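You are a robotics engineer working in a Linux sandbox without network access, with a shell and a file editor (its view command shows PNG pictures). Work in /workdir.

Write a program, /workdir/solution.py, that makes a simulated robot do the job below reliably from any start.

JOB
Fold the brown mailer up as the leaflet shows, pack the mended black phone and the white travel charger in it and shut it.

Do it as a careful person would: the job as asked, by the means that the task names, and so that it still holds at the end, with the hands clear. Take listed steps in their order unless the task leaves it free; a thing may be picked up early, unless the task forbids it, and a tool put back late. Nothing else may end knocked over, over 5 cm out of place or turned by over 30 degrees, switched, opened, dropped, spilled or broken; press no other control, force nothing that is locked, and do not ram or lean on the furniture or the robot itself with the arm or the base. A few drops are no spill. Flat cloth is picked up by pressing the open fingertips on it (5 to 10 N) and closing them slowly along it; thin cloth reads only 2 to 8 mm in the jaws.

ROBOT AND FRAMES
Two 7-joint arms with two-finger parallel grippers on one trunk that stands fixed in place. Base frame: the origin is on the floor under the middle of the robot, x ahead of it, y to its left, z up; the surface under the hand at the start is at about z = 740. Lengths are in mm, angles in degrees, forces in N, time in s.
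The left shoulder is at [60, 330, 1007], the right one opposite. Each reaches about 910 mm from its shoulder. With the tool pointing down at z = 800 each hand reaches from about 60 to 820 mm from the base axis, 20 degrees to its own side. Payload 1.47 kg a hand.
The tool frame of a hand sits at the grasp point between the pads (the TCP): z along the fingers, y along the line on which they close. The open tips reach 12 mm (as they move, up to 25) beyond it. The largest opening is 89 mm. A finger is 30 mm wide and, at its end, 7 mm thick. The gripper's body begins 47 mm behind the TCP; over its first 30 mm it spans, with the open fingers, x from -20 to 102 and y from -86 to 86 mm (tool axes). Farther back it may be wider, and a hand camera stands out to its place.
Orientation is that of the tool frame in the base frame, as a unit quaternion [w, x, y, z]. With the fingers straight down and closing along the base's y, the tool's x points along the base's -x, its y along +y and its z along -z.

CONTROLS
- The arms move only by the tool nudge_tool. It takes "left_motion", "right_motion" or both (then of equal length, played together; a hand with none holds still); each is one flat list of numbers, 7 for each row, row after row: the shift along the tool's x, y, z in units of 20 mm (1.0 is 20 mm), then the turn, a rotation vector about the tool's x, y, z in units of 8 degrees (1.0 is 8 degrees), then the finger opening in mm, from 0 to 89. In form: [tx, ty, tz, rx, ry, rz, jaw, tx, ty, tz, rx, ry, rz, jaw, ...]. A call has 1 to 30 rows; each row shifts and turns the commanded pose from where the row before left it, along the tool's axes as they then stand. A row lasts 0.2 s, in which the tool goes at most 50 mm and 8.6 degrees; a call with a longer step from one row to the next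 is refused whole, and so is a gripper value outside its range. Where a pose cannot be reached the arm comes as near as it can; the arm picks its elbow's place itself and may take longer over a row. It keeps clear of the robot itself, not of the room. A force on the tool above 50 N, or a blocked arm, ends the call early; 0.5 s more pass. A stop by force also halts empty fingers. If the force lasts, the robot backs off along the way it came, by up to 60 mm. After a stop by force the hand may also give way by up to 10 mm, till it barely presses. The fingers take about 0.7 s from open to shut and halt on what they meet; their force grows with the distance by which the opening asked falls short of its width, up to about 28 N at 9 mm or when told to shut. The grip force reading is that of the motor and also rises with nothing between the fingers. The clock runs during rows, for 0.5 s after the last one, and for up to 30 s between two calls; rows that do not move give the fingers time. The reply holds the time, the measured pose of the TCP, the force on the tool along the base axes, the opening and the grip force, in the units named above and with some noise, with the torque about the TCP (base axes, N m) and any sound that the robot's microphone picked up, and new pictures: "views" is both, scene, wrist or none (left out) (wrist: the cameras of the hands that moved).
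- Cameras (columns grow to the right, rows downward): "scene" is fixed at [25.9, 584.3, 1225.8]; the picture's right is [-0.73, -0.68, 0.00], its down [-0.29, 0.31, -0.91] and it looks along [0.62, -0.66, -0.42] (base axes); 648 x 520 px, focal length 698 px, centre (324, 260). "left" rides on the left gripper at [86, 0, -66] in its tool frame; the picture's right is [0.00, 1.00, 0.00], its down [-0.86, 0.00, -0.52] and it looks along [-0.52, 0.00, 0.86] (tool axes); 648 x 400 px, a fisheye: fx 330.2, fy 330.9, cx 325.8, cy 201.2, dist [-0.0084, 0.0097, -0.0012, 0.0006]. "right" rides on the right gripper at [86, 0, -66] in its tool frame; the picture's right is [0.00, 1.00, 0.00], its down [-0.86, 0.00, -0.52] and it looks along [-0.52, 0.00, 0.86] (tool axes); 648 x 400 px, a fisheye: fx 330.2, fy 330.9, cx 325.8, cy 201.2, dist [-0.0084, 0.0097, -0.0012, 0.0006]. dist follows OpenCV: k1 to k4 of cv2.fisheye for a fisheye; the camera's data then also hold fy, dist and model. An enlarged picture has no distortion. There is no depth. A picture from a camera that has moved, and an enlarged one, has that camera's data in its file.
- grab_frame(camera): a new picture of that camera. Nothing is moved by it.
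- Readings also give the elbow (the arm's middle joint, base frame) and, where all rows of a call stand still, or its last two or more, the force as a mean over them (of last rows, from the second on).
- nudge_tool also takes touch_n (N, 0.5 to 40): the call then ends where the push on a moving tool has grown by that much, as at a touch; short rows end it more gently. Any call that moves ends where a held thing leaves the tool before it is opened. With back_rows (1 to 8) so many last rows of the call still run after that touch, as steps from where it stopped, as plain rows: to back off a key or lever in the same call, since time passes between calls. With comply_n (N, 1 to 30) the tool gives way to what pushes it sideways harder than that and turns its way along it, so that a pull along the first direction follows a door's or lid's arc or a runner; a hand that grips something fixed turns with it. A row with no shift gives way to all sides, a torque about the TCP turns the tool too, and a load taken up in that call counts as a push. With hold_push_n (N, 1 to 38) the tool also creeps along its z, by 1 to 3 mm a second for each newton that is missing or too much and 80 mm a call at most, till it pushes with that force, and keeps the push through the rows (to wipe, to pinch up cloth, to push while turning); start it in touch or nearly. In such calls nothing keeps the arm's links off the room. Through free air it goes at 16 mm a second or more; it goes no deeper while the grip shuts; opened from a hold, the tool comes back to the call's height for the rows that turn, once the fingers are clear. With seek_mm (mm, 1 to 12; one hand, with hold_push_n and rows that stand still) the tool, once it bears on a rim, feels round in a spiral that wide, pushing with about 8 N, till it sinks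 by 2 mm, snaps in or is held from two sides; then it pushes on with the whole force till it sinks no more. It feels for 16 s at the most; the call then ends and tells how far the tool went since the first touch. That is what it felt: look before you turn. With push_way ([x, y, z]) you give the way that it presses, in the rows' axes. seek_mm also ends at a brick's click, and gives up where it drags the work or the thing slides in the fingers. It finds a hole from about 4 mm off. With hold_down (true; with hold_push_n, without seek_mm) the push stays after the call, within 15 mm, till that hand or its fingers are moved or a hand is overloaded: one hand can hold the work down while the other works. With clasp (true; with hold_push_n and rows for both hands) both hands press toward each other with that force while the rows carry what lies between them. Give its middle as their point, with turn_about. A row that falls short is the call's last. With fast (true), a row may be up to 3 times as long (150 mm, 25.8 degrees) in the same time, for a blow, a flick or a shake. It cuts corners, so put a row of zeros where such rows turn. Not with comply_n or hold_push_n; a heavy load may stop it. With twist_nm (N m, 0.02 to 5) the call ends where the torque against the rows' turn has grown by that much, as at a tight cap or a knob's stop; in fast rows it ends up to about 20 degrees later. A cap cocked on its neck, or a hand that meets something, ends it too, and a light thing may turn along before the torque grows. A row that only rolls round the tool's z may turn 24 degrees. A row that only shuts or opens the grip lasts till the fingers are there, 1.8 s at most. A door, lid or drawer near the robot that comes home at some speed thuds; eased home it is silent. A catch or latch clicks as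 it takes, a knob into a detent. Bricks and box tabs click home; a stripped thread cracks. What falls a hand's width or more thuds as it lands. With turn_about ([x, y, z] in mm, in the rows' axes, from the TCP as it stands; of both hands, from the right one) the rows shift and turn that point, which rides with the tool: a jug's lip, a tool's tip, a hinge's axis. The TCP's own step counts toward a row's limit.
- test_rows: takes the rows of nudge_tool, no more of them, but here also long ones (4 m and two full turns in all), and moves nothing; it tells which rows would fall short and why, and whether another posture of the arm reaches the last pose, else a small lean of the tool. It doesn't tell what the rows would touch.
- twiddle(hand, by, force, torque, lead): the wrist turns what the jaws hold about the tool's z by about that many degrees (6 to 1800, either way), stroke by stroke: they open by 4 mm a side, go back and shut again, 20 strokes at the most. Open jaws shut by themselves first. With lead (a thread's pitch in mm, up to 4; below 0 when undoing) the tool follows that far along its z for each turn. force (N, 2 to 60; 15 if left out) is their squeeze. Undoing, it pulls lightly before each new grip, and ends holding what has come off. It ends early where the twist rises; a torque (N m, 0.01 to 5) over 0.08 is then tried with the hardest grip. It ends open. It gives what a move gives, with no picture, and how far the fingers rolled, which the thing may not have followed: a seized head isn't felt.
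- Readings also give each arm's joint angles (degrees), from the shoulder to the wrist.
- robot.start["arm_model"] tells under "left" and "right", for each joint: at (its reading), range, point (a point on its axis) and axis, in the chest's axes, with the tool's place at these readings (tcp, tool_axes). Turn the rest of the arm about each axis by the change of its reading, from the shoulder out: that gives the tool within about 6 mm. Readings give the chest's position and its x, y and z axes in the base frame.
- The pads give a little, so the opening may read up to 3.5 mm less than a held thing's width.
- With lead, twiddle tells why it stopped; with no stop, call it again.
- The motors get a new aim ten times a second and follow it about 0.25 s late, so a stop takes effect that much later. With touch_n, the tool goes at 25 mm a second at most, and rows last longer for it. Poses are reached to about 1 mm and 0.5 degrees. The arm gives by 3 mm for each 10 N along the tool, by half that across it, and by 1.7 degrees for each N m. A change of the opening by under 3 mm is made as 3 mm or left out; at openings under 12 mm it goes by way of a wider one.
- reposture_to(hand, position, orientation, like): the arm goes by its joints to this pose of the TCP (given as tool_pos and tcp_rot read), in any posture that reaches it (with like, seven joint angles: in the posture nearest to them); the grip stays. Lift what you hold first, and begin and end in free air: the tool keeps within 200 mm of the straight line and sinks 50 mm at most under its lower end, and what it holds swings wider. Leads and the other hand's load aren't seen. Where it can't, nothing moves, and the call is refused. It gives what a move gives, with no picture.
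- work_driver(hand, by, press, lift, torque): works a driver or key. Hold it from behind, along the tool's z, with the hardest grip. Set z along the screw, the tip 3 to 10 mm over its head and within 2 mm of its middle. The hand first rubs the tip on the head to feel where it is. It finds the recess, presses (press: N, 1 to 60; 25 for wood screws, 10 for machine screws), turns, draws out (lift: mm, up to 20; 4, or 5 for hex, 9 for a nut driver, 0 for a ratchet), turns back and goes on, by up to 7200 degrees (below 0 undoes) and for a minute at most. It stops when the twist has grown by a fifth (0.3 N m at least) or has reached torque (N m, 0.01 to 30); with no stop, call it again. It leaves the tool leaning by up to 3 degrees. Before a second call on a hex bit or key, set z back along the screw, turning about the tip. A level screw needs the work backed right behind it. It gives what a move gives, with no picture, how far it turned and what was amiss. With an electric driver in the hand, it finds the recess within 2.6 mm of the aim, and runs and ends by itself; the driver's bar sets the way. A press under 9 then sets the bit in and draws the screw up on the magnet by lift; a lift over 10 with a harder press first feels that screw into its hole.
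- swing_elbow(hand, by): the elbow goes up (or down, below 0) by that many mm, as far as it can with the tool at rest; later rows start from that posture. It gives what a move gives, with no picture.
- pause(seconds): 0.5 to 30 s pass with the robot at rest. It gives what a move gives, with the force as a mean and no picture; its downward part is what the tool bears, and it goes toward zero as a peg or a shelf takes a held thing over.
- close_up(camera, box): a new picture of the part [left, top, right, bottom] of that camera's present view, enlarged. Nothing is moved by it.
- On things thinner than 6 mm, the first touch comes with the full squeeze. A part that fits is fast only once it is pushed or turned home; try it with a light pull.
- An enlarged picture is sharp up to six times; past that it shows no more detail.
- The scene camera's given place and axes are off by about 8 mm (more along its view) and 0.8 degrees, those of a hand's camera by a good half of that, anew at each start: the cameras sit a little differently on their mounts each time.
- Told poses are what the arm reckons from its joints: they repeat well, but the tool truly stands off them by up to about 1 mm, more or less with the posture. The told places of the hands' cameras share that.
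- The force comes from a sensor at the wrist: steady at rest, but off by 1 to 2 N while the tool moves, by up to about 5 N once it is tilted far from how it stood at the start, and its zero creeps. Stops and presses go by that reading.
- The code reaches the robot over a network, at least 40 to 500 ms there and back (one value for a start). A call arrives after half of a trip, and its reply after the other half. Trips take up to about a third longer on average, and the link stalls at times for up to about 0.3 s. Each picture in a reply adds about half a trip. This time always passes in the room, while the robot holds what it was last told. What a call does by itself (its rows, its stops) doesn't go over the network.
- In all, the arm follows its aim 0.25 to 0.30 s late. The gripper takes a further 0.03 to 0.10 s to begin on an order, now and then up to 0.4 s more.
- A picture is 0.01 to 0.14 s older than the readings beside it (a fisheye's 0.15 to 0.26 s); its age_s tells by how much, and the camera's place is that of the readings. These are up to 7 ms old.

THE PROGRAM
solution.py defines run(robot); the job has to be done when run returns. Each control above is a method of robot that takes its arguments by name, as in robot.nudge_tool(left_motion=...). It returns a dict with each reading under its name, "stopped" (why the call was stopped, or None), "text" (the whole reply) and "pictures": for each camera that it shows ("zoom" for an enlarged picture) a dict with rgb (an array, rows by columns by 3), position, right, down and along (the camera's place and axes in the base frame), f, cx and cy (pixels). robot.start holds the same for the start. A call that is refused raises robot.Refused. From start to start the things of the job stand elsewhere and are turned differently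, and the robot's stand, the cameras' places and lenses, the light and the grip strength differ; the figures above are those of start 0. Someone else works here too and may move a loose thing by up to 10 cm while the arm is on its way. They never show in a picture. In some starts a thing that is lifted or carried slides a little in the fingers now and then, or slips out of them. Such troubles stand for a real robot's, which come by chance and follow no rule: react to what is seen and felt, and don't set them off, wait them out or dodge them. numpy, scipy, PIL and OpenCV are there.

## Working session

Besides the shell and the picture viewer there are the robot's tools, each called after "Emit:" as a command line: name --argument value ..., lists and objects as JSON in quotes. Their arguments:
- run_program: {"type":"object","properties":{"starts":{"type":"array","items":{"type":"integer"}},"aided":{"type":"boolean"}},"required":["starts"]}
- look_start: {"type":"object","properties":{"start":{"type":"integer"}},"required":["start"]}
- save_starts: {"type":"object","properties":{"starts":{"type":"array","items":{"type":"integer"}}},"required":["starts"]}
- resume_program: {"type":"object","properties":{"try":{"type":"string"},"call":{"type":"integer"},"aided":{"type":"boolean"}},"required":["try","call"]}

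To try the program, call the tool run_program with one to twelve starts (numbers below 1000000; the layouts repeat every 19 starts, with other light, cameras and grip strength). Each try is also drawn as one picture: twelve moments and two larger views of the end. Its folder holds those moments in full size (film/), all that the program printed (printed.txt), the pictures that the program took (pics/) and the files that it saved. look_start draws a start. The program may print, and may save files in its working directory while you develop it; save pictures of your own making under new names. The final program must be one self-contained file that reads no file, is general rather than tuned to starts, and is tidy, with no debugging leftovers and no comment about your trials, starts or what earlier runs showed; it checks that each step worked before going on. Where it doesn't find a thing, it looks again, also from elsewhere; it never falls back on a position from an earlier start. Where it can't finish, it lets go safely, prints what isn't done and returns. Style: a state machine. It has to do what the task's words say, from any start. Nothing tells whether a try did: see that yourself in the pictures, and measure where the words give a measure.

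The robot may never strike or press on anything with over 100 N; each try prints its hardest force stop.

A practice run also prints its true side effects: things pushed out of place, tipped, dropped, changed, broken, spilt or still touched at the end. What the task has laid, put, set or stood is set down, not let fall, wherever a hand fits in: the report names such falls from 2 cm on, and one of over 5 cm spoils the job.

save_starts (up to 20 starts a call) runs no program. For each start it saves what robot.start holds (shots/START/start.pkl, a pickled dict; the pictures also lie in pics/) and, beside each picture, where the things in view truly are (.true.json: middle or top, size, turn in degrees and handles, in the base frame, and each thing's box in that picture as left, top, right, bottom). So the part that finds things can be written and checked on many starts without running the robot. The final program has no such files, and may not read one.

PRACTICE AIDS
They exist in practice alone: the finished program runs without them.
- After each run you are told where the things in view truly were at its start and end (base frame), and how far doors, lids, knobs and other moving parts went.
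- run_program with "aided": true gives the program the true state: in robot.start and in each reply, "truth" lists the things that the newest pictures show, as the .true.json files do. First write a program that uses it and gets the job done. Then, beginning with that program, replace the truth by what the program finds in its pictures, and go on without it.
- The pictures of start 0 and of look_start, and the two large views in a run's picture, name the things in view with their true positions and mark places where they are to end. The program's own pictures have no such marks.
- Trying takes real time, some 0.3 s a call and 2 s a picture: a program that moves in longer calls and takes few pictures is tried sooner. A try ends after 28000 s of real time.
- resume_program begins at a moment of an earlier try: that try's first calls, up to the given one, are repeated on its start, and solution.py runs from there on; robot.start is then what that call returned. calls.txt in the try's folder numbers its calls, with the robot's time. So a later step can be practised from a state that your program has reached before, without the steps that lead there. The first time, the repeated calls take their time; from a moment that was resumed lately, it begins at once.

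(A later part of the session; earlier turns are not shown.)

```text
truly, at the start (base frame, mm): brown mailer middle [489.0, -5.0, 741.0], turned -57.0 degrees; mended black phone middle [558.0, -297.0, 748.0], turned 122.0 degrees; brown mailer inside top [492.0, -3.0, 743.0], turned -57.0 degrees; white travel charger middle [605.0, 311.0, 751.0], turned -120.0 degrees; brown mailer left wall top middle [405.0, 123.0, 741.0], turned to -0.0 degrees (shut 90.0, open 0.0); brown mailer left outer wall middle [423.0, 94.0, 741.0], turned to -0.0 degrees (shut 90.0, open 0.0); brown mailer left inner wall middle [387.0, 150.0, 741.0], turned to -0.0 degrees (shut 90.0, open 0.0); brown mailer left back ear middle [497.0, 129.0, 741.0], turned to 0.0 degrees (shut 90.0, open 0.0); brown mailer left front ear middle [362.0, 40.0, 741.0], turned to -0.0 degrees (shut 90.0, open 0.0); brown mailer left lid wing middle [570.0, 167.0, 741.0], turned to 0.0 degrees (shut 90.0, open 0.0); brown mailer back wall middle [557.0, 40.0, 741.0], turned to -0.0 degrees (shut 90.0, open 0.0); brown mailer lid middle [625.0, 84.0, 741.0], turned to -0.0 degrees (shut 90.0, open 0.0); brown mailer front wall middle [421.0, -50.0, 741.0], turned to 0.0 degrees (shut 90.0, open 0.0); brown mailer tuck flap middle [689.0, 126.0, 741.0], turned to -0.0 degrees (shut 90.0, open 0.0); brown mailer right back ear middle [615.0, -51.0, 741.0], turned to 0.0 degrees (shut 90.0, open 0.0); brown mailer right outer wall middle [554.0, -105.0, 741.0], turned to -0.0 degrees (shut 90.0, open 0.0)
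truly, at the end (base frame, mm): brown mailer left wall top middle [476.0, -55.0, 803.0], turned to 89.4 degrees (shut 90.0, open 0.0); brown mailer right wall top middle [474.0, 116.0, 803.0], turned to 89.6 degrees (shut 90.0, open 0.0); brown mailer left lid wing middle [474.0, -46.0, 778.0], turned to 91.3 degrees (shut 90.0, open 0.0); brown mailer right lid wing middle [473.0, 107.0, 778.0], turned to 90.4 degrees (shut 90.0, open 0.0); brown mailer left outer wall middle [476.0, -58.0, 772.0], turned to 89.5 degrees (shut 90.0, open 0.0); brown mailer right outer wall middle [474.0, 119.0, 772.0], turned to 89.5 degrees (shut 90.0, open 0.0); brown mailer left inner wall middle [476.0, -51.0, 773.0], turned to 89.9 degrees (shut 90.0, open 0.0); brown mailer right inner wall middle [474.0, 112.0, 773.0], turned to 89.7 degrees (shut 90.0, open 0.0); brown mailer lid middle [475.0, 31.0, 801.0], turned to 90.9 degrees (shut 90.0, open 0.0); brown mailer tuck flap middle [524.0, 31.0, 772.0], turned to 88.7 degrees (shut 90.0, open 0.0); brown mailer front wall middle [527.0, 31.0, 772.0], turned to 89.2 degrees (shut 90.0, open 0.0); brown mailer back wall middle [424.0, 30.0, 772.0], turned to 91.2 degrees (shut 90.0, open 0.0); mailer leaflet middle [940.0, -38.0, 873.0], turned -107.0 degrees
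truly, parts that move: brown mailer left wall top turns from 90 (shut) to 0 (open) degrees: -0 at the start, -0 to 99.2 on the way, 89.4 at the end; brown mailer left outer wall turns from 90 (shut) to 0 (open) degrees: -0 at the start, -0 to 90.3 on the way, 89.5 at the end; brown mailer left inner wall turns from 90 (shut) to 0 (open) degrees: -0 at the start, -0 to 109.2 on the way, 89.9 at the end; brown mailer left back ear turns from 90 (shut) to 0 (open) degrees: 0 at the start, -58.4 to 150.4 on the way, 89.5 at the end; brown mailer left front ear turns from 90 (shut) to 0 (open) degrees: -0 at the start, -9.7 to 154 on the way, 89.4 at the end; brown mailer left lid wing turns from 90 (shut) to 0 (open) degrees: 0 at the start, 0 to 159.4 on the way, 91.3 at the end; brown mailer back wall turns from 90 (shut) to 0 (open) degrees: -0 at the start, -0 to 154.9 on the way, 91.2 at the end; brown mailer lid turns from 90 (shut) to 0 (open) degrees: -0 at the start, -28.4 to 91.4 on the way, 90.9 at the end
   edge 348 [489.2  -4.9] 303 [array([ 558., -294.]), array([597., 315.])]
0 survey: 
23 clear_area: L2q20
52 clear_area: L4q20
79 turn_blank: L5q18 moved[-7.  0.]
115 raise_tuck: slid-2.3 | L6q20 tuck=30
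154 back_wall: L7q17 back=90 lid=-10 tuck=20 lbe=-30 rbe=-31
205 front_wall: slid-7.0 | L8q17 moved[-0.  7.] front=79 lfe=-2 rfe=-3
285 place_box: L9q15 | L10q19
323 right_ears: L11q16 rbe=87 rfe=86
374 left_ears: L12q14 | L13q20 | L14q20 lbe=87 lfe=89
   >> heard: click
453 left_wall: slid-1.2 | L15q12 lw=90
   >> heard: click
516 right_wall: L16q15 | L17q16 | slid-1.0 | L18q12 rw=90
605 pack_phone: L19q13 | L21q13 | L22q14
664 pack_charger: L24q14 | L25q13
709 right_wing: L26q13 | L27q13 rw=90
745 tuck_flap: L28q14 tuck=91
772 left_wing: L29q9 | L30q12 | L31q12 lw=91
822 shut_lid: L32q11 | L33q9 lid=92 tuck=108(89)
The mailer is folded, packed and shut.

start 65: the program ran to its end; ended at 773 s after 382 calls; force stops 0; side effects: none; picture: runs/066_start65/film.png
truly, at the start (base frame, mm): brown mailer middle [420.0, -37.0, 741.0], turned -80.0 degrees; mended black phone middle [440.0, -324.0, 748.0], turned -110.0 degrees; brown mailer inside top [424.0, -37.0, 743.0], turned -80.0 degrees; white travel charger middle [423.0, 257.0, 751.0], turned 77.0 degrees; brown mailer left back ear middle [481.0, 82.0, 741.0], turned to 0.0 degrees (shut 90.0, open 0.0); brown mailer left outer wall middle [400.0, 80.0, 741.0], turned to -0.0 degrees (shut 90.0, open 0.0); brown mailer left wall top middle [394.0, 113.0, 741.0], turned to -0.0 degrees (shut 90.0, open 0.0); brown mailer left inner wall middle [388.0, 146.0, 741.0], turned to -0.0 degrees (shut 90.0, open 0.0); brown mailer right wall top middle [446.0, -188.0, 741.0], turned to -0.0 degrees (shut 90.0, open 0.0); brown mailer right outer wall middle [441.0, -155.0, 741.0], turned to -0.0 degrees (shut 90.0, open 0.0); brown mailer right inner wall middle [452.0, -220.0, 741.0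], turned to -0.0 degrees (shut 90.0, open 0.0); brown mailer right front ear middle [359.0, -157.0, 741.0], turned to -0.0 degrees (shut 90.0, open 0.0); brown mailer left lid wing middle [563.0, 88.0, 741.0], turned to 0.0 degrees (shut 90.0, open 0.0); brown mailer back wall middle [501.0, -23.0, 741.0], turned to -0.0 degrees (shut 90.0, open 0.0); brown mailer left front ear middle [322.0, 55.0, 741.0], turned to -0.0 degrees (shut 90.0, open 0.0); brown mailer right back ear middle [518.0, -130.0, 741.0], turned to 0.0 degrees (shut 90.0, open 0.0)
truly, at the end (base frame, mm): brown mailer right wall top middle [462.0, 117.0, 803.0], turned to 88.2 degrees (shut 90.0, open 0.0); brown mailer left wall top middle [463.0, -54.0, 802.0], turned to 93.0 degrees (shut 90.0, open 0.0); brown mailer left lid wing middle [461.0, -45.0, 778.0], turned to 90.7 degrees (shut 90.0, open 0.0); brown mailer right lid wing middle [461.0, 109.0, 778.0], turned to 89.6 degrees (shut 90.0, open 0.0); brown mailer left outer wall middle [463.0, -57.0, 772.0], turned to 89.6 degrees (shut 90.0, open 0.0); brown mailer right outer wall middle [462.0, 120.0, 772.0], turned to 89.5 degrees (shut 90.0, open 0.0); brown mailer right inner wall middle [462.0, 113.0, 773.0], turned to 91.1 degrees (shut 90.0, open 0.0); brown mailer left inner wall middle [463.0, -50.0, 772.0], turned to 86.3 degrees (shut 90.0, open 0.0); brown mailer lid middle [462.0, 32.0, 801.0], turned to 91.0 degrees (shut 90.0, open 0.0); brown mailer front wall middle [514.0, 32.0, 772.0], turned to 89.2 degrees (shut 90.0, open 0.0); brown mailer tuck flap middle [511.0, 32.0, 772.0], turned to 88.6 degrees (shut 90.0, open 0.0); brown mailer back wall middle [412.0, 32.0, 772.0], turned to 91.2 degrees (shut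 90.0, open 0.0); mailer leaflet middle [843.0, -69.0, 873.0], turned -110.0 degrees
truly, parts that move: brown mailer left back ear turns from 90 (shut) to 0 (open) degrees: 0 at the start, -56.6 to 151.3 on the way, 89.5 at the end; brown mailer left outer wall turns from 90 (shut) to 0 (open) degrees: -0 at the start, -0 to 90.3 on the way, 89.6 at the end; brown mailer left wall top turns from 90 (shut) to 0 (open) degrees: -0 at the start, -0.4 to 99.2 on the way, 93 at the end; brown mailer left inner wall turns from 90 (shut) to 0 (open) degrees: -0 at the start, -0 to 109.6 on the way, 86.3 at the end; brown mailer right wall top turns from 90 (shut) to 0 (open) degrees: -0 at the start, -0 to 95.5 on the way, 88.2 at the end; brown mailer right outer wall turns from 90 (shut) to 0 (open) degrees: -0 at the start, -0 to 90.1 on the way, 89.5 at the end; brown mailer right inner wall turns from 90 (shut) to 0 (open) degrees: -0 at the start, -0 to 109.4 on the way, 91.1 at the end; brown mailer right front ear turns from 90 (shut) to 0 (open) degrees: -0 at the start, -8.6 to 151.7 on the way, 89.4 at the end
   >> ELBOW [85.2, -440.1, 1281.9]
   >> ELBOW [85.2, -440.1, 1281.9]
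   >> ELBOW [85.2, -440.1, 1281.9]
   edge 249 [420.  -36.6] 280 [array([ 441., -321.]), array([432., 255.])]
0 survey: 
24 clear_area: L2q18
44 clear_area: L4q18
   >> stopped in row 2 (left hand): the held thing left the tool; the commanded pose is now the measured one
   >> stopped in row 2 (left hand): the held thing left the tool; the commanded pose is now the measured one
65 turn_blank: L5q16 moved[-6.  2.]
103 raise_tuck: slid-1.0 | L6q15 tuck=30
133 back_wall: L7q16 back=90 lid=-12 tuck=25 lbe=-32 rbe=-30
178 front_wall: slid-5.6 | L8q15 moved[0. 6.] front=79 lfe=-2 rfe=-1
250 place_box: L9q15 | L10q18
284 right_ears: L11q15 rbe=89 rfe=86
331 left_ears: L12q14 | L13q16 | L14q14 lbe=88 lfe=86
   >> heard: click
403 left_wall: slid-2.2 | L15q13 lw=90
   >> heard: click
459 right_wall: L16q11 | L17q14 ERR3,0,-0.2 | slid-0.0 | L18q12 rw=90
537 pack_phone: L19q14 | L21q14 | L22q12
584 pack_charger: L24q13 | L25q12
620 right_wing: L26q12 | L27q13 rw=90
   >> stopped in row 19 (right hand): the held thing left the tool; the commanded pose is now the measured one
652 tuck_flap: L28q11 tuck=89
678 left_wing: L29q11 | L30q10 | L31q12 lw=91
721 shut_lid: L32q11 | L33q7 lid=92 tuck=86
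The mailer is folded, packed and shut.

start 67: the program ran to its end; ended at 891 s after 394 calls; force stops 0; side effects: none; picture: runs/066_start67/film.png
truly, at the start (base frame, mm): brown mailer middle [529.0, -62.0, 741.0], turned -34.0 degrees; mended black phone middle [606.0, -263.0, 748.0], turned 126.0 degrees; brown mailer inside top [531.0, -58.0, 743.0], turned -34.0 degrees; white travel charger middle [539.0, 268.0, 751.0], turned -99.0 degrees; brown mailer left back ear middle [485.0, 66.0, 741.0], turned to 0.0 degrees (shut 90.0, open 0.0); brown mailer left lid wing middle [539.0, 129.0, 741.0], turned to 0.0 degrees (shut 90.0, open 0.0); brown mailer left inner wall middle [375.0, 43.0, 741.0], turned to -0.0 degrees (shut 90.0, open 0.0); brown mailer left wall top middle [403.0, 25.0, 741.0], turned to -0.0 degrees (shut 90.0, open 0.0); brown mailer left outer wall middle [430.0, 6.0, 741.0], turned to -0.0 degrees (shut 90.0, open 0.0); brown mailer front wall middle [482.0, -129.0, 741.0], turned to 0.0 degrees (shut 90.0, open 0.0); brown mailer back wall middle [575.0, 6.0, 741.0], turned to -0.0 degrees (shut 90.0, open 0.0); brown mailer lid middle [620.0, 72.0, 741.0], turned to -0.0 degrees (shut 90.0, open 0.0); brown mailer left front ear middle [394.0, -67.0, 741.0], turned to -0.0 degrees (shut 90.0, open 0.0); brown mailer right front ear middle [572.0, -189.0, 741.0], turned to -0.0 degrees (shut 90.0, open 0.0); brown mailer tuck flap middle [664.0, 136.0, 741.0], turned to -0.0 degrees (shut 90.0, open 0.0); brown mailer right outer wall middle [627.0, -129.0, 741.0], turned to -0.0 degrees (shut 90.0, open 0.0)
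truly, at the end (base frame, mm): brown mailer middle [477.0, 28.0, 741.0], turned 92.0 degrees; brown mailer left wall top middle [479.0, -57.0, 803.0], turned to 89.2 degrees (shut 90.0, open 0.0); brown mailer right wall top middle [474.0, 114.0, 802.0], turned to 90.5 degrees (shut 90.0, open 0.0); brown mailer left lid wing middle [478.0, -48.0, 778.0], turned to 91.2 degrees (shut 90.0, open 0.0); brown mailer right lid wing middle [473.0, 105.0, 778.0], turned to 90.2 degrees (shut 90.0, open 0.0); brown mailer left outer wall middle [479.0, -60.0, 772.0], turned to 89.5 degrees (shut 90.0, open 0.0); brown mailer left inner wall middle [479.0, -53.0, 773.0], turned to 90.2 degrees (shut 90.0, open 0.0); brown mailer right outer wall middle [474.0, 117.0, 772.0], turned to 89.5 degrees (shut 90.0, open 0.0); brown mailer right inner wall middle [474.0, 110.0, 773.0], turned to 88.8 degrees (shut 90.0, open 0.0); brown mailer lid middle [476.0, 28.0, 801.0], turned to 90.9 degrees (shut 90.0, open 0.0); brown mailer front wall middle [528.0, 30.0, 772.0], turned to 89.2 degrees (shut 90.0, open 0.0); brown mailer tuck flap middle [525.0, 30.0, 772.0], turned to 88.7 degrees (shut 90.0, open 0.0); brown mailer back wall middle [426.0, 27.0, 772.0], turned to 91.2 degrees (shut 90.0, open 0.0); mailer leaflet middle [913.0, -51.0, 873.0], turned -89.0 degrees
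truly, parts that move: brown mailer left back ear turns from 90 (shut) to 0 (open) degrees: 0 at the start, -56.3 to 152 on the way, 89.5 at the end; brown mailer left lid wing turns from 90 (shut) to 0 (open) degrees: 0 at the start, 0 to 158.7 on the way, 91.2 at the end; brown mailer left inner wall turns from 90 (shut) to 0 (open) degrees: -0 at the start, -0 to 108.4 on the way, 90.2 at the end; brown mailer left wall top turns from 90 (shut) to 0 (open) degrees: -0 at the start, -0.6 to 99.1 on the way, 89.2 at the end; brown mailer left outer wall turns from 90 (shut) to 0 (open) degrees: -0 at the start, -0 to 90.2 on the way, 89.5 at the end; brown mailer front wall turns from 90 (shut) to 0 (open) degrees: 0 at the start, 0 to 138.5 on the way, 89.2 at the end; brown mailer back wall turns from 90 (shut) to 0 (open) degrees: -0 at the start, -0 to 154.3 on the way, 91.2 at the end; brown mailer lid turns from 90 (shut) to 0 (open) degrees: -0 at the start, -27.2 to 91.4 on the way, 90.9 at the end
   >> ELBOW [79.0, -455.2, 1276.1]
   >> ELBOW [79.0, -455.2, 1276.1]
   >> ELBOW [79.0, -455.2, 1276.1]
   edge 351 [530.  -62.1] 326 [array([ 606., -261.]), array([531., 267.])]
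0 survey: 
26 clear_area: L2q20
55 clear_area: L4q20
80 drag_blank: L5q-2/20 moved[-49.   9.]
100 turn_blank: L6q20
137 raise_tuck: slid-1.0 | L7q18 tuck=30
174 back_wall: L8q17 back=90 lid=-10 tuck=20 lbe=-29 rbe=-30
224 front_wall: slid-6.9 | L9q14 front=80 lfe=-1 rfe=-2
302 place_box: L10q16 | L11q19
340 right_ears: L12q17 rbe=88 rfe=89
391 left_ears: L13q16 | L14q18 | L15q17 lbe=88 lfe=91
   >> stopped in row 24 (left hand): the held thing left the tool; the commanded pose is now the measured one
   >> heard: click
471 left_wall: slid-0.0 | L16q13 lw=90
   >> heard: click
534 right_wall: L17q13 | L18q15 | slid-1.3 | L19q12 rw=90
622 pack_phone: L20q13 | L22q13 ERR-0,-3,-0.1 | L23q12
679 pack_charger: L25q13 | L26q12
720 right_wing: L27q12 | L28q12 rw=90
756 tuck_flap: L29q11 tuck=91
783 left_wing: L30q9 | L31q12 | L32q12 lw=91
832 shut_lid: L33q10 | L34q9 ERR0,-3,0.4 lid=92 tuck=110(89)
The mailer is folded, packed and shut.

start 49: the program ran to its end; ended at 856 s after 383 calls; force stops 0; side effects: none; picture: runs/066_start49/film.png
truly, at the start (base frame, mm): brown mailer middle [493.0, -6.0, 741.0], turned -90.0 degrees; mended black phone middle [528.0, -349.0, 748.0], turned -25.0 degrees; brown mailer inside top [497.0, -6.0, 743.0], turned -90.0 degrees; white travel charger middle [544.0, 284.0, 751.0], turned 104.0 degrees; brown mailer left front ear middle [413.0, 102.0, 741.0], turned to -0.0 degrees (shut 90.0, open 0.0); brown mailer left wall top middle [494.0, 147.0, 741.0], turned to -0.0 degrees (shut 90.0, open 0.0); brown mailer left outer wall middle [494.0, 114.0, 741.0], turned to -0.0 degrees (shut 90.0, open 0.0); brown mailer left inner wall middle [494.0, 180.0, 741.0], turned to -0.0 degrees (shut 90.0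, open 0.0); brown mailer left back ear middle [574.0, 102.0, 741.0], turned to 0.0 degrees (shut 90.0, open 0.0); brown mailer front wall middle [411.0, -5.0, 741.0], turned to 0.0 degrees (shut 90.0, open 0.0); brown mailer back wall middle [575.0, -6.0, 741.0], turned to -0.0 degrees (shut 90.0, open 0.0); brown mailer left lid wing middle [656.0, 93.0, 741.0], turned to 0.0 degrees (shut 90.0, open 0.0); brown mailer right front ear middle [412.0, -113.0, 741.0], turned to -0.0 degrees (shut 90.0, open 0.0); brown mailer lid middle [655.0, -6.0, 741.0], turned to -0.0 degrees (shut 90.0, open 0.0); brown mailer right inner wall middle [492.0, -191.0, 741.0], turned to -0.0 degrees (shut 90.0, open 0.0); brown mailer right outer wall middle [492.0, -125.0, 741.0], turned to -0.0 degrees (shut 90.0, open 0.0)
truly, at the end (base frame, mm): brown mailer middle [477.0, 30.0, 741.0], turned 94.0 degrees; brown mailer left wall top middle [482.0, -55.0, 803.0], turned to 90.1 degrees (shut 90.0, open 0.0); brown mailer right wall top middle [472.0, 115.0, 803.0], turned to 88.7 degrees (shut 90.0, open 0.0); brown mailer left lid wing middle [481.0, -47.0, 778.0], turned to 91.1 degrees (shut 90.0, open 0.0); brown mailer right lid wing middle [471.0, 107.0, 778.0], turned to 90.1 degrees (shut 90.0, open 0.0); brown mailer left outer wall middle [482.0, -59.0, 772.0], turned to 89.5 degrees (shut 90.0, open 0.0); brown mailer left inner wall middle [482.0, -51.0, 773.0], turned to 89.3 degrees (shut 90.0, open 0.0); brown mailer right outer wall middle [471.0, 118.0, 772.0], turned to 89.5 degrees (shut 90.0, open 0.0); brown mailer right inner wall middle [472.0, 111.0, 773.0], turned to 90.6 degrees (shut 90.0, open 0.0); brown mailer lid middle [477.0, 30.0, 801.0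], turned to 90.8 degrees (shut 90.0, open 0.0); brown mailer tuck flap middle [526.0, 33.0, 772.0], turned to 88.8 degrees (shut 90.0, open 0.0); brown mailer front wall middle [529.0, 33.0, 772.0], turned to 89.2 degrees (shut 90.0, open 0.0); brown mailer back wall middle [426.0, 27.0, 772.0], turned to 91.2 degrees (shut 90.0, open 0.0); mailer leaflet middle [918.0, -60.0, 873.0], turned -74.0 degrees
truly, parts that move: brown mailer left front ear turns from 90 (shut) to 0 (open) degrees: -0 at the start, -9.9 to 151.3 on the way, 89.4 at the end; brown mailer left wall top turns from 90 (shut) to 0 (open) degrees: -0 at the start, -0.4 to 99.2 on the way, 90.1 at the end; brown mailer left outer wall turns from 90 (shut) to 0 (open) degrees: -0 at the start, -0 to 90.3 on the way, 89.5 at the end; brown mailer left inner wall turns from 90 (shut) to 0 (open) degrees: -0 at the start, -0 to 108.7 on the way, 89.3 at the end; brown mailer left back ear turns from 90 (shut) to 0 (open) degrees: 0 at the start, -56.9 to 151.5 on the way, 89.5 at the end; brown mailer front wall turns from 90 (shut) to 0 (open) degrees: 0 at the start, 0 to 138.9 on the way, 89.2 at the end; brown mailer back wall turns from 90 (shut) to 0 (open) degrees: -0 at the start, -0 to 154.5 on the way, 91.2 at the end; brown mailer left lid wing turns from 90 (shut) to 0 (open) degrees: 0 at the start, 0 to 159 on the way, 91.1 at the end
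   >> ELBOW [61.9, -484.9, 1261.0]
   >> ELBOW [61.9, -484.9, 1261.0]
   >> ELBOW [62.0, -483.8, 1261.0]
   edge 351 [492.5  -5.5] 270 [array([ 528., -348.]), array([552., 285.])]
0 survey: 
26 clear_area: L2q21
56 clear_area: L4q20
78 turn_blank: L5q18 moved[-6. -0.]
117 raise_tuck: slid-0.7 | L6q19 tuck=30
152 back_wall: L7q16 back=90 lid=-10 tuck=22 lbe=-30 rbe=-29
202 front_wall: slid-5.6 | L8q17 moved[0. 6.] front=80 lfe=-4 rfe=-5
279 place_box: L9q17 | L10q16
317 right_ears: L11q15 rbe=89 rfe=87
366 left_ears: L12q14 | L13q17 | L14q16 lbe=86 lfe=88
   >> heard: click
447 left_wall: slid-2.2 | L15q12 lw=90
   >> stopped in row 24 (right hand): the held thing left the tool; the commanded pose is now the measured one
   >> heard: click
508 right_wall: L16q12 | L17q14 | slid1.4 | L18q13 rw=90
594 pack_phone: L19q15 | L21q16 | L22q13
649 pack_charger: L24q13 | L25q14
688 right_wing: L26q12 | L27q13 rw=91
724 tuck_flap: L28q11 tuck=89
750 left_wing: L29q11 | L30q10 | L31q12 lw=91
799 shut_lid: L32q12 | L33q9 lid=92 tuck=107(89)
The mailer is folded, packed and shut.

start 75: the program ran to its end; ended at 823 s after 371 calls; force stops 0; side effects: none; picture: runs/066_start75/film.png
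truly, at the start (base frame, mm): brown mailer middle [508.0, -93.0, 741.0], turned 28.0 degrees; mended black phone middle [500.0, -398.0, 748.0], turned 113.0 degrees; brown mailer inside top [506.0, -90.0, 743.0], turned 28.0 degrees; white travel charger middle [496.0, 260.0, 751.0], turned -31.0 degrees; brown mailer tuck flap middle [394.0, 117.0, 741.0], turned to -0.0 degrees (shut 90.0, open 0.0); brown mailer right lid wing middle [518.0, 97.0, 741.0], turned to 0.0 degrees (shut 90.0, open 0.0); brown mailer lid middle [431.0, 50.0, 741.0], turned to -0.0 degrees (shut 90.0, open 0.0); brown mailer back wall middle [469.0, -21.0, 741.0], turned to -0.0 degrees (shut 90.0, open 0.0); brown mailer right back ear middle [564.0, 29.0, 741.0], turned to 0.0 degrees (shut 90.0, open 0.0); brown mailer left lid wing middle [344.0, 2.0, 741.0], turned to 0.0 degrees (shut 90.0, open 0.0); brown mailer left inner wall middle [345.0, -182.0, 741.0], turned to -0.0 degrees (shut 90.0, open 0.0); brown mailer left front ear middle [452.0, -215.0, 741.0], turned to -0.0 degrees (shut 90.0, open 0.0); brown mailer left wall top middle [374.0, -166.0, 741.0], turned to -0.0 degrees (shut 90.0, open 0.0); brown mailer left outer wall middle [403.0, -150.0, 741.0], turned to -0.0 degrees (shut 90.0, open 0.0); brown mailer left back ear middle [375.0, -74.0, 741.0], turned to 0.0 degrees (shut 90.0, open 0.0); brown mailer right outer wall middle [613.0, -37.0, 741.0], turned to -0.0 degrees (shut 90.0, open 0.0)
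truly, at the end (base frame, mm): brown mailer right wall top middle [481.0, 118.0, 803.0], turned to 87.2 degrees (shut 90.0, open 0.0); brown mailer left wall top middle [477.0, -52.0, 802.0], turned to 90.9 degrees (shut 90.0, open 0.0); brown mailer right lid wing middle [480.0, 110.0, 778.0], turned to 90.2 degrees (shut 90.0, open 0.0); brown mailer left lid wing middle [476.0, -43.0, 778.0], turned to 91.7 degrees (shut 90.0, open 0.0); brown mailer right outer wall middle [481.0, 122.0, 772.0], turned to 89.5 degrees (shut 90.0, open 0.0); brown mailer left outer wall middle [477.0, -55.0, 772.0], turned to 89.5 degrees (shut 90.0, open 0.0); brown mailer right inner wall middle [481.0, 115.0, 773.0], turned to 92.1 degrees (shut 90.0, open 0.0); brown mailer left inner wall middle [477.0, -48.0, 773.0], turned to 88.4 degrees (shut 90.0, open 0.0); brown mailer lid middle [479.0, 33.0, 801.0], turned to 90.9 degrees (shut 90.0, open 0.0); brown mailer tuck flap middle [528.0, 32.0, 772.0], turned to 88.7 degrees (shut 90.0, open 0.0); brown mailer front wall middle [531.0, 32.0, 772.0], turned to 89.2 degrees (shut 90.0, open 0.0); brown mailer back wall middle [428.0, 34.0, 772.0], turned to 91.2 degrees (shut 90.0, open 0.0); mailer leaflet middle [901.0, -217.0, 873.0], turned -103.0 degrees
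truly, parts that move: brown mailer tuck flap turns from 90 (shut) to 0 (open) degrees: -0 at the start, -0 to 152.5 on the way, 88.7 at the end; brown mailer right lid wing turns from 90 (shut) to 0 (open) degrees: 0 at the start, -0.1 to 157.3 on the way, 90.2 at the end; brown mailer lid turns from 90 (shut) to 0 (open) degrees: -0 at the start, -26.8 to 91.4 on the way, 90.9 at the end; brown mailer back wall turns from 90 (shut) to 0 (open) degrees: -0 at the start, -0 to 154.4 on the way, 91.2 at the end; brown mailer right back ear turns from 90 (shut) to 0 (open) degrees: 0 at the start, -56.9 to 152.6 on the way, 89.5 at the end; brown mailer left lid wing turns from 90 (shut) to 0 (open) degrees: 0 at the start, 0 to 159.9 on the way, 91.7 at the end; brown mailer left inner wall turns from 90 (shut) to 0 (open) degrees: -0 at the start, -0 to 109.7 on the way, 88.4 at the end; brown mailer left front ear turns from 90 (shut) to 0 (open) degrees: -0 at the start, -10.4 to 152.9 on the way, 89.4 at the end
   >> ELBOW [39.9, -531.0, 1225.0]
   >> ELBOW [39.9, -531.0, 1225.0]
   >> ELBOW [39.9, -531.0, 1225.0]
   edge 297 [508.1 -93.6] 28 [array([ 498., -396.]), array([492., 252.])]
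0 survey: 
26 clear_area: L2q19
55 turn_blank: L3q18
89 raise_tuck: slid-0.9 | L4q17 tuck=27
123 back_wall: L5q17 back=90 lid=-10 tuck=24 lbe=-30 rbe=-30
172 front_wall: slid-3.6 | L6q17 front=81 lfe=-3 rfe=-1
248 place_box: L7q18 | L8q18 ERR-3,-1,0.1
284 right_ears: L9q16 rbe=87 rfe=88
333 left_ears: L10q14 | L11q17 | L12q15 lbe=89 lfe=90
   >> stopped in row 24 (left hand): the held thing left the tool; the commanded pose is now the measured one
   >> heard: click
411 left_wall: slid-0.9 | L13q14 lw=90
   >> heard: click
474 right_wall: L14q13 | L15q16 | slid-0.3 | L16q15 rw=90
562 pack_phone: L17q15 | L19q15 | L20q14
616 pack_charger: L22q15 | L23q14
657 right_wing: L24q15 | L25q14 rw=91
693 tuck_flap: L26q12 tuck=89
719 left_wing: L27q8 | L28q9 | L29q9 lw=92
766 shut_lid: L30q11 | L31q10 lid=92 tuck=110(89)
The mailer is folded, packed and shut.

start 71: the program ran to its end; ended at 811 s after 391 calls; force stops 0; side effects: none; picture: runs/066_start71/film.png
truly, at the start (base frame, mm): brown mailer middle [595.0, 40.0, 741.0], turned -161.0 degrees; mended black phone middle [589.0, -314.0, 748.0], turned -120.0 degrees; brown mailer inside top [596.0, 36.0, 743.0], turned -161.0 degrees; white travel charger middle [631.0, 315.0, 751.0], turned -160.0 degrees; brown mailer front wall middle [568.0, 117.0, 741.0], turned to 0.0 degrees (shut 90.0, open 0.0); brown mailer left front ear middle [670.0, 151.0, 741.0], turned to -0.0 degrees (shut 90.0, open 0.0); brown mailer right front ear middle [467.0, 81.0, 741.0], turned to -0.0 degrees (shut 90.0, open 0.0); brown mailer left outer wall middle [707.0, 79.0, 741.0], turned to -0.0 degrees (shut 90.0, open 0.0); brown mailer right outer wall middle [482.0, 1.0, 741.0], turned to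 -0.0 degrees (shut 90.0, open 0.0); brown mailer left wall top middle [739.0, 90.0, 741.0], turned to -0.0 degrees (shut 90.0, open 0.0); brown mailer right wall top middle [450.0, -10.0, 741.0], turned to -0.0 degrees (shut 90.0, open 0.0); brown mailer left inner wall middle [770.0, 101.0, 741.0], turned to -0.0 degrees (shut 90.0, open 0.0); brown mailer back wall middle [622.0, -38.0, 741.0], turned to -0.0 degrees (shut 90.0, open 0.0); brown mailer right inner wall middle [419.0, -21.0, 741.0], turned to -0.0 degrees (shut 90.0, open 0.0); brown mailer left back ear middle [723.0, -1.0, 741.0], turned to 0.0 degrees (shut 90.0, open 0.0); brown mailer right back ear middle [520.0, -71.0, 741.0], turned to 0.0 degrees (shut 90.0, open 0.0)
truly, at the end (base frame, mm): brown mailer middle [478.0, 29.0, 741.0], turned 90.0 degrees; brown mailer right wall top middle [478.0, 115.0, 803.0], turned to 90.1 degrees (shut 90.0, open 0.0); brown mailer left wall top middle [479.0, -56.0, 803.0], turned to 88.8 degrees (shut 90.0, open 0.0); brown mailer right lid wing middle [477.0, 106.0, 778.0], turned to 90.5 degrees (shut 90.0, open 0.0); brown mailer right outer wall middle [478.0, 118.0, 772.0], turned to 89.5 degrees (shut 90.0, open 0.0); brown mailer left lid wing middle [478.0, -47.0, 778.0], turned to 90.5 degrees (shut 90.0, open 0.0); brown mailer right inner wall middle [478.0, 111.0, 773.0], turned to 89.2 degrees (shut 90.0, open 0.0); brown mailer left outer wall middle [479.0, -59.0, 772.0], turned to 89.5 degrees (shut 90.0, open 0.0); brown mailer left inner wall middle [479.0, -52.0, 773.0], turned to 90.5 degrees (shut 90.0, open 0.0); brown mailer lid middle [478.0, 29.0, 800.0], turned to 91.1 degrees (shut 90.0, open 0.0); brown mailer front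 wall middle [530.0, 30.0, 772.0], turned to 89.2 degrees (shut 90.0, open 0.0); brown mailer tuck flap middle [527.0, 30.0, 771.0], turned to 88.5 degrees (shut 90.0, open 0.0); brown mailer back wall middle [427.0, 29.0, 772.0], turned to 91.2 degrees (shut 90.0, open 0.0)
truly, parts that move: brown mailer front wall turns from 90 (shut) to 0 (open) degrees: 0 at the start, 0 to 138.9 on the way, 89.2 at the end; brown mailer left front ear turns from 90 (shut) to 0 (open) degrees: -0 at the start, -9.7 to 154.9 on the way, 89.4 at the end; brown mailer right front ear turns from 90 (shut) to 0 (open) degrees: -0 at the start, -9.7 to 153.6 on the way, 89.4 at the end; brown mailer left outer wall turns from 90 (shut) to 0 (open) degrees: -0 at the start, -0.1 to 90.3 on the way, 89.5 at the end; brown mailer right outer wall turns from 90 (shut) to 0 (open) degrees: -0 at the start, -0 to 90.4 on the way, 89.5 at the end; brown mailer left wall top turns from 90 (shut) to 0 (open) degrees: -0 at the start, -0 to 99.2 on the way, 88.8 at the end; brown mailer right wall top turns from 90 (shut) to 0 (open) degrees: -0 at the start, -0 to 98.5 on the way, 90.1 at the end; brown mailer left inner wall turns from 90 (shut) to 0 (open) degrees: -0 at the start, -0 to 109.3 on the way, 90.5 at the end
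   edge 399 [594.7  40.3] 199 [array([ 588., -312.]), array([627., 324.])]
0 survey: 
21 clear_area: L2q15 rbe=15(0)
48 drag_blank: L3q-4/15 moved[-40.  35.]
65 drag_blank: L4q-5/16 moved[-39.  30.]
83 turn_blank: L5q15 moved[-6. -2.]
124 raise_tuck: slid0.2 | L6q12 ERR-2,-4,-0.0 tuck=25
156 back_wall: L7q13 back=92 lid=-14 tuck=27(21) lbe=-34 rbe=-35
203 front_wall: slid-5.7 | L8q15 front=79 lfe=-1 rfe=-4
276 place_box: L9q15 | L10q16
311 right_ears: L11q14 rbe=86 rfe=86
357 left_ears: L12q14 | L13q16 | L14q15 lbe=89 lfe=91
   >> stopped in row 24 (left hand): the held thing left the tool; the commanded pose is now the measured one
   >> heard: click
429 left_wall: slid0.2 | L15q10 lw=90
   >> heard: click
488 right_wall: L16q11 | L17q15 | slid-1.1 | L18q13 rw=90
569 pack_phone: L19q13 | L21q11 | L22q11
618 pack_charger: L24q13 | L25q10
656 right_wing: L26q12 | L27q13 rw=90
690 tuck_flap: L28q12 tuck=92(87)
714 left_wing: L29q7 | L30q7 | L31q9 lw=92
758 shut_lid: L32q9 | L33q9 lid=92 tuck=107(88)
The mailer is folded, packed and shut.

start 73: the program ran to its end; ended at 1104 s after 470 calls; force stops 0; side effects: none; picture: runs/066_start73/film.png
truly, at the start (base frame, mm): brown mailer middle [462.0, -75.0, 741.0], turned -64.0 degrees; mended black phone middle [589.0, -315.0, 748.0], turned -24.0 degrees; brown mailer inside top [466.0, -73.0, 743.0], turned -64.0 degrees; white travel charger middle [571.0, 260.0, 751.0], turned -179.0 degrees; brown mailer left inner wall middle [380.0, 92.0, 741.0], turned to -0.0 degrees (shut 90.0, open 0.0); brown mailer left wall top middle [395.0, 63.0, 741.0], turned to -0.0 degrees (shut 90.0, open 0.0); brown mailer left back ear middle [487.0, 57.0, 741.0], turned to 0.0 degrees (shut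 90.0, open 0.0); brown mailer left outer wall middle [409.0, 32.0, 741.0], turned to -0.0 degrees (shut 90.0, open 0.0); brown mailer left lid wing middle [564.0, 86.0, 741.0], turned to 0.0 degrees (shut 90.0, open 0.0); brown mailer left front ear middle [342.0, -14.0, 741.0], turned to -0.0 degrees (shut 90.0, open 0.0); brown mailer back wall middle [536.0, -38.0, 741.0], turned to -0.0 degrees (shut 90.0, open 0.0); brown mailer lid middle [608.0, -3.0, 741.0], turned to -0.0 degrees (shut 90.0, open 0.0); brown mailer front wall middle [389.0, -111.0, 741.0], turned to 0.0 degrees (shut 90.0, open 0.0); brown mailer tuck flap middle [677.0, 31.0, 741.0], turned to -0.0 degrees (shut 90.0, open 0.0); brown mailer right back ear middle [582.0, -135.0, 741.0], turned to 0.0 degrees (shut 90.0, open 0.0); brown mailer right lid wing middle [652.0, -92.0, 741.0], turned to 0.0 degrees (shut 90.0, open 0.0)
truly, at the end (base frame, mm): brown mailer middle [480.0, 33.0, 741.0], turned 89.0 degrees; mended black phone middle [484.0, 33.0, 751.0], turned -1.0 degrees; brown mailer left wall top middle [479.0, -52.0, 802.0], turned to 92.5 degrees (shut 90.0, open 0.0); brown mailer right wall top middle [482.0, 119.0, 803.0], turned to 87.7 degrees (shut 90.0, open 0.0); brown mailer left lid wing middle [482.0, -43.0, 793.0], turned to 92.5 degrees (shut 90.0, open 0.0); brown mailer right lid wing middle [486.0, 110.0, 793.0], turned to 90.4 degrees (shut 90.0, open 0.0); brown mailer left outer wall middle [478.0, -55.0, 772.0], turned to 89.6 degrees (shut 90.0, open 0.0); brown mailer right outer wall middle [482.0, 122.0, 772.0], turned to 89.5 degrees (shut 90.0, open 0.0); brown mailer right inner wall middle [482.0, 115.0, 773.0], turned to 91.6 degrees (shut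 90.0, open 0.0); brown mailer lid middle [479.0, 33.0, 814.0], turned to 74.9 degrees (shut 90.0, open 0.0); brown mailer tuck flap middle [528.0, 32.0, 799.0], turned to 101.3 degrees (shut 90.0, open 0.0); brown mailer front wall middle [532.0, 32.0, 772.0], turned to 89.2 degrees (shut 90.0, open 0.0); brown mailer back wall middle [429.0, 34.0, 772.0], turned to 91.2 degrees (shut 90.0, open 0.0); mailer leaflet middle [950.0, -74.0, 873.0], turned -84.0 degrees
truly, parts that move: brown mailer left inner wall turns from 90 (shut) to 0 (open) degrees: -0 at the start, -0 to 109.3 on the way, 86.9 at the end; brown mailer left wall top turns from 90 (shut) to 0 (open) degrees: -0 at the start, -0.5 to 99.2 on the way, 92.5 at the end; brown mailer left back ear turns from 90 (shut) to 0 (open) degrees: 0 at the start, -51 to 151.1 on the way, 89.5 at the end; brown mailer left outer wall turns from 90 (shut) to 0 (open) degrees: -0 at the start, -0 to 90.3 on the way, 89.6 at the end; brown mailer left lid wing turns from 90 (shut) to 0 (open) degrees: 0 at the start, 0 to 160.9 on the way, 92.5 at the end; brown mailer left front ear turns from 90 (shut) to 0 (open) degrees: -0 at the start, -11.7 to 153.4 on the way, 89.4 at the end; brown mailer back wall turns from 90 (shut) to 0 (open) degrees: -0 at the start, -0 to 152.7 on the way, 91.2 at the end; brown mailer lid turns from 90 (shut) to 0 (open) degrees: -0 at the start, -25 to 91.5 on the way, 74.9 at the end
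   edge 345 [461.1 -73.9] 296 [array([ 588., -312.]), array([570., 270.])]
0 survey: 
23 clear_area: L2q20
57 clear_area: L4q20
87 turn_blank: L5q20
126 raise_tuck: slid-0.8 | L6q18 tuck=29
161 back_wall: L7q20 back=90 lid=-10 tuck=21 lbe=-26 rbe=-28
213 front_wall: slid-5.4 | L8q18 front=80 lfe=-3 rfe=-3
292 place_box: L9q18 | L10q23
331 right_ears: L11q19 rbe=87 rfe=88
381 left_ears: L12q16 | L13q20 | L14q18 lbe=87 lfe=88
   >> heard: click
461 left_wall: slid-1.1 | L15q13 lw=90
   >> heard: click
528 right_wall: L16q14 | L17q19 | slid-0.8 | L18q16 rw=90
618 pack_phone: L19q15 | L21q14 | L22q15
674 pack_charger: L24q16 | L25q14
716 right_wing: L26q15 | L27q15 rw=92
   >> stopped in row 19 (right hand): the held thing left the tool; the commanded pose is now the measured one
754 tuck_flap: L28q13 tuck=92
784 left_wing: L29q11 | L30q10 | L31q11 lw=91
834 shut_lid: L32q12 | L33q9 lid=78 tuck=180(101)
893 shut_lid: L34q9 lid=78 tuck=180(101)
945 shut_lid: L35q9 lid=77 tuck=180(101)
998 shut_lid: L36q10 lid=77 tuck=99
1050 shut_lid: L37q10 lid=77 tuck=99
Not done: shut lid, and the steps after it.

start 66: the program ran to its end; ended at 786 s after 371 calls; force stops 0; side effects: none; picture: runs/066_start66/film.png
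truly, at the start (base frame, mm): brown mailer middle [524.0, -167.0, 741.0], turned -10.0 degrees; mended black phone middle [513.0, -404.0, 748.0], turned -62.0 degrees; brown mailer inside top [524.0, -163.0, 743.0], turned -10.0 degrees; white travel charger middle [605.0, 227.0, 751.0], turned -30.0 degrees; brown mailer front wall middle [509.0, -248.0, 741.0], turned to 0.0 degrees (shut 90.0, open 0.0); brown mailer left front ear middle [404.0, -227.0, 741.0], turned to -0.0 degrees (shut 90.0, open 0.0); brown mailer left lid wing middle [455.0, 10.0, 741.0], turned to 0.0 degrees (shut 90.0, open 0.0); brown mailer right front ear middle [615.0, -266.0, 741.0], turned to -0.0 degrees (shut 90.0, open 0.0); brown mailer tuck flap middle [566.0, 68.0, 741.0], turned to -0.0 degrees (shut 90.0, open 0.0); brown mailer lid middle [553.0, -8.0, 741.0], turned to -0.0 degrees (shut 90.0, open 0.0); brown mailer left outer wall middle [407.0, -146.0, 741.0], turned to -0.0 degrees (shut 90.0, open 0.0); brown mailer left back ear middle [432.0, -69.0, 741.0], turned to 0.0 degrees (shut 90.0, open 0.0); brown mailer left wall top middle [373.0, -140.0, 741.0], turned to -0.0 degrees (shut 90.0, open 0.0); brown mailer left inner wall middle [341.0, -134.0, 741.0], turned to -0.0 degrees (shut 90.0, open 0.0); brown mailer back wall middle [538.0, -87.0, 741.0], turned to -0.0 degrees (shut 90.0, open 0.0); brown mailer right outer wall middle [641.0, -189.0, 741.0], turned to -0.0 degrees (shut 90.0, open 0.0)
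truly, at the end (base frame, mm): brown mailer right wall top middle [471.0, 117.0, 803.0], turned to 87.5 degrees (shut 90.0, open 0.0); brown mailer left wall top middle [472.0, -53.0, 802.0], turned to 93.1 degrees (shut 90.0, open 0.0); brown mailer right lid wing middle [470.0, 109.0, 779.0], turned to 90.6 degrees (shut 90.0, open 0.0); brown mailer left lid wing middle [471.0, -45.0, 779.0], turned to 90.4 degrees (shut 90.0, open 0.0); brown mailer right outer wall middle [471.0, 120.0, 772.0], turned to 89.5 degrees (shut 90.0, open 0.0); brown mailer left outer wall middle [472.0, -57.0, 772.0], turned to 89.6 degrees (shut 90.0, open 0.0); brown mailer right inner wall middle [471.0, 113.0, 773.0], turned to 91.8 degrees (shut 90.0, open 0.0); brown mailer left inner wall middle [472.0, -50.0, 772.0], turned to 86.2 degrees (shut 90.0, open 0.0); brown mailer lid middle [471.0, 32.0, 801.0], turned to 90.5 degrees (shut 90.0, open 0.0); brown mailer tuck flap middle [520.0, 32.0, 773.0], turned to 89.2 degrees (shut 90.0, open 0.0); brown mailer front wall middle [523.0, 32.0, 772.0], turned to 89.2 degrees (shut 90.0, open 0.0); brown mailer back wall middle [420.0, 32.0, 772.0], turned to 91.2 degrees (shut 90.0, open 0.0); mailer leaflet middle [935.0, -45.0, 873.0], turned -85.0 degrees
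truly, parts that move: brown mailer front wall turns from 90 (shut) to 0 (open) degrees: 0 at the start, 0 to 138.3 on the way, 89.2 at the end; brown mailer left front ear turns from 90 (shut) to 0 (open) degrees: -0 at the start, -8.3 to 151 on the way, 89.4 at the end; brown mailer left lid wing turns from 90 (shut) to 0 (open) degrees: 0 at the start, 0 to 158 on the way, 90.4 at the end; brown mailer right front ear turns from 90 (shut) to 0 (open) degrees: -0 at the start, -8.3 to 155.6 on the way, 89.4 at the end; brown mailer tuck flap turns from 90 (shut) to 0 (open) degrees: -0 at the start, -0 to 153.1 on the way, 89.2 at the end; brown mailer lid turns from 90 (shut) to 0 (open) degrees: -0 at the start, -25 to 91.4 on the way, 90.5 at the end; brown mailer left outer wall turns from 90 (shut) to 0 (open) degrees: -0 at the start, -0 to 90.3 on the way, 89.6 at the end; brown mailer left back ear turns from 90 (shut) to 0 (open) degrees: 0 at the start, -50.9 to 148.8 on the way, 89.5 at the end
   edge 348 [ 523.4 -167.6] 350 [array([ 513., -402.]), array([600., 219.])]
0 survey: 
21 clear_area: L2q21
48 turn_blank: L3q21
80 raise_tuck: slid-2.1 | L4q18 tuck=27
115 back_wall: L5q19 back=90 lid=-11 tuck=24 lbe=-27 rbe=-27
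162 front_wall: slid-6.0 | L6q18 front=80 lfe=-2 rfe=-4
236 place_box: L7q18 | L8q20 ERR-3,-1,-0.1
271 right_ears: L9q17 rbe=86 rfe=86
319 left_ears: L10q16 | L11q18 | L12q15 lbe=85 lfe=89
   >> heard: click
394 left_wall: slid-2.0 | L13q13 lw=90
   >> heard: click
452 right_wall: L14q14 | L15q17 | slid0.6 | L16q16 rw=90
533 pack_phone: L17q14 | L19q15 | L20q13
587 pack_charger: L22q15 | L23q14
625 right_wing: L24q15 | L25q15 rw=90
658 tuck_flap: L26q14 tuck=91
685 left_wing: L27q12 | L28q11 | L29q11 lw=91
730 shut_lid: L30q12 | L31q10 moved[8. 0.] lid=92 tuck=86
The mailer is folded, packed and shut.

start 64: the program ran to its end; ended at 859 s after 405 calls; force stops 0; side effects: none; picture: runs/066_start64/film.png
truly, at the start (base frame, mm): brown mailer middle [373.0, -146.0, 741.0], turned -100.0 degrees; mended black phone middle [484.0, -373.0, 748.0], turned 116.0 degrees; brown mailer inside top [376.0, -147.0, 743.0], turned -100.0 degrees; white travel charger middle [534.0, 273.0, 751.0], turned -101.0 degrees; brown mailer left inner wall middle [406.0, 37.0, 741.0], turned to -0.0 degrees (shut 90.0, open 0.0); brown mailer left wall top middle [400.0, 4.0, 741.0], turned to -0.0 degrees (shut 90.0, open 0.0); brown mailer left outer wall middle [394.0, -29.0, 741.0], turned to -0.0 degrees (shut 90.0, open 0.0); brown mailer left back ear middle [471.0, -55.0, 741.0], turned to 0.0 degrees (shut 90.0, open 0.0); brown mailer left front ear middle [312.0, -26.0, 741.0], turned to -0.0 degrees (shut 90.0, open 0.0); brown mailer left lid wing middle [550.0, -77.0, 741.0], turned to 0.0 degrees (shut 90.0, open 0.0); brown mailer right outer wall middle [351.0, -263.0, 741.0], turned to -0.0 degrees (shut 90.0, open 0.0); brown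 mailer right wall top middle [345.0, -296.0, 741.0], turned to -0.0 degrees (shut 90.0, open 0.0); brown mailer right back ear middle [433.0, -266.0, 741.0], turned to 0.0 degrees (shut 90.0, open 0.0); brown mailer right inner wall middle [340.0, -329.0, 741.0], turned to -0.0 degrees (shut 90.0, open 0.0); brown mailer back wall middle [453.0, -161.0, 741.0], turned to -0.0 degrees (shut 90.0, open 0.0); brown mailer right front ear middle [274.0, -237.0, 741.0], turned to -0.0 degrees (shut 90.0, open 0.0)
truly, at the end (base frame, mm): brown mailer middle [458.0, 32.0, 741.0], turned 89.0 degrees; mended black phone middle [463.0, 36.0, 751.0], turned -1.0 degrees; brown mailer left wall top middle [457.0, -53.0, 803.0], turned to 89.9 degrees (shut 90.0, open 0.0); brown mailer right wall top middle [460.0, 117.0, 803.0], turned to 84.0 degrees (shut 90.0, open 0.0); brown mailer left lid wing middle [461.0, -44.0, 793.0], turned to 93.8 degrees (shut 90.0, open 0.0); brown mailer right lid wing middle [464.0, 109.0, 793.0], turned to 89.8 degrees (shut 90.0, open 0.0); brown mailer left outer wall middle [457.0, -56.0, 772.0], turned to 89.5 degrees (shut 90.0, open 0.0); brown mailer right outer wall middle [460.0, 121.0, 772.0], turned to 89.6 degrees (shut 90.0, open 0.0); brown mailer right inner wall middle [460.0, 113.0, 774.0], turned to 95.3 degrees (shut 90.0, open 0.0); brown mailer lid middle [457.0, 32.0, 815.0], turned to 74.7 degrees (shut 90.0, open 0.0); brown mailer tuck flap middle [506.0, 31.0, 800.0], turned to 101.4 degrees (shut 90.0, open 0.0); brown mailer front wall middle [510.0, 31.0, 772.0], turned to 89.3 degrees (shut 90.0, open 0.0); brown mailer back wall middle [408.0, 33.0, 772.0], turned to 91.1 degrees (shut 90.0, open 0.0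); mailer leaflet middle [844.0, -70.0, 873.0], turned -102.0 degrees
truly, parts that move: brown mailer left inner wall turns from 90 (shut) to 0 (open) degrees: -0 at the start, -0 to 107.7 on the way, 89.4 at the end; brown mailer left wall top turns from 90 (shut) to 0 (open) degrees: -0 at the start, -0 to 99.2 on the way, 89.9 at the end; brown mailer left outer wall turns from 90 (shut) to 0 (open) degrees: -0 at the start, -0 to 90.4 on the way, 89.5 at the end; brown mailer left back ear turns from 90 (shut) to 0 (open) degrees: 0 at the start, -53.6 to 155.4 on the way, 89.5 at the end; brown mailer left front ear turns from 90 (shut) to 0 (open) degrees: -0 at the start, -11.3 to 149.7 on the way, 89.4 at the end; brown mailer left lid wing turns from 90 (shut) to 0 (open) degrees: 0 at the start, 0 to 163.6 on the way, 93.8 at the end; brown mailer right outer wall turns from 90 (shut) to 0 (open) degrees: -0 at the start, -0 to 90.1 on the way, 89.6 at the end; brown mailer right wall top turns from 90 (shut) to 0 (open) degrees: -0 at the start, -1.1 to 90.4 on the way, 84 at the end
   >> ELBOW [44.0, -509.1, 1243.9]
   >> ELBOW [44.0, -509.1, 1243.9]
   >> ELBOW [44.0, -509.1, 1243.9]
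   edge 246 [ 370.9 -143.8] 260 [array([ 480., -369.]), array([525., 273.])]
0 survey: 
25 clear_area: L2q17
54 clear_area: L4q17
74 turn_blank: L5q15 moved[-7.  3.]
116 raise_tuck: slid-2.8 | L6q15 tuck=30
151 back_wall: L7q15 back=90 lid=-11 tuck=22 lbe=-30 rbe=-27
198 front_wall: slid-2.9 | L8q13 ERR0,3,-0.8 moved[1. 7.] front=80 lfe=-2 rfe=-4
271 place_box: L9q11 | L10q17
308 right_ears: L11q17 rbe=90 rfe=84
356 left_ears: L12q15 | L13q16 | L14q14 ERR3,-2,-0.2 lbe=83 lfe=88
   >> heard: click
434 left_wall: slid-3.5 | L15q12 ERR3,-2,-0.2 lw=90
   >> heard: click
497 right_wall: L16q10 | L17q14 | slid-0.4 | L18q11 rw=90
580 pack_phone: L19q11 | L21q13 | L22q10
634 pack_charger: L24q10 | L25q11
673 right_wing: L26q9 | L27q10 rw=92
   >> stopped in row 19 (right hand): the held thing left the tool; the commanded pose is now the measured one
707 tuck_flap: L28q9 tuck=89
735 left_wing: L29q11 | L30q10 | L31q12 lw=91
781 shut_lid: L32q9 | L33q8 lid=77 tuck=99
[842] TROUBLE | l tip[151.  -51.5 245.1] F[0.6 0.5 0.1] w13.6 | r tip[-147.9  -58.3  224.6] F[-0.2  0.4  0.3] w13.6
837 shut_lid: 
shut_lid: it found no way there; nothing moved
842 recover: L34q9
[847] TROUBLE | l tip[151.3 -56.  244.3] F[0.9 0.4 0. ] w13.6 | r tip[-148.8  -64.9  225.6] F[-0.4  0.5  0.4] w13.6
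844 shut_lid: 
shut_lid: it found no way there; nothing moved
847 recover: L35q9
[851] TROUBLE | l tip[151.1 -56.3 245.2] F[1.  0.1 0.4] w13.6 | r tip[-148.4  -63.7  224.5] F[-0.2  0.7  0.7] w13.6
848 shut_lid: 
shut_lid: it found no way there; nothing moved
851 recover: L36q9
[856] TROUBLE | l tip[151.3 -56.6 245.3] F[1.  0.2 0. ] w13.6 | r tip[-148.4  -63.5  224.7] F[-0.1  0.7  0.4] w13.6
853 shut_lid: 
shut_lid: it found no way there; nothing moved
856 recover: L37q9
Not done: shut lid, and the steps after it.

start 57: the program ran to its end; ended at 757 s after 372 calls; force stops 0; side effects: none; picture: runs/066_start57/film.png
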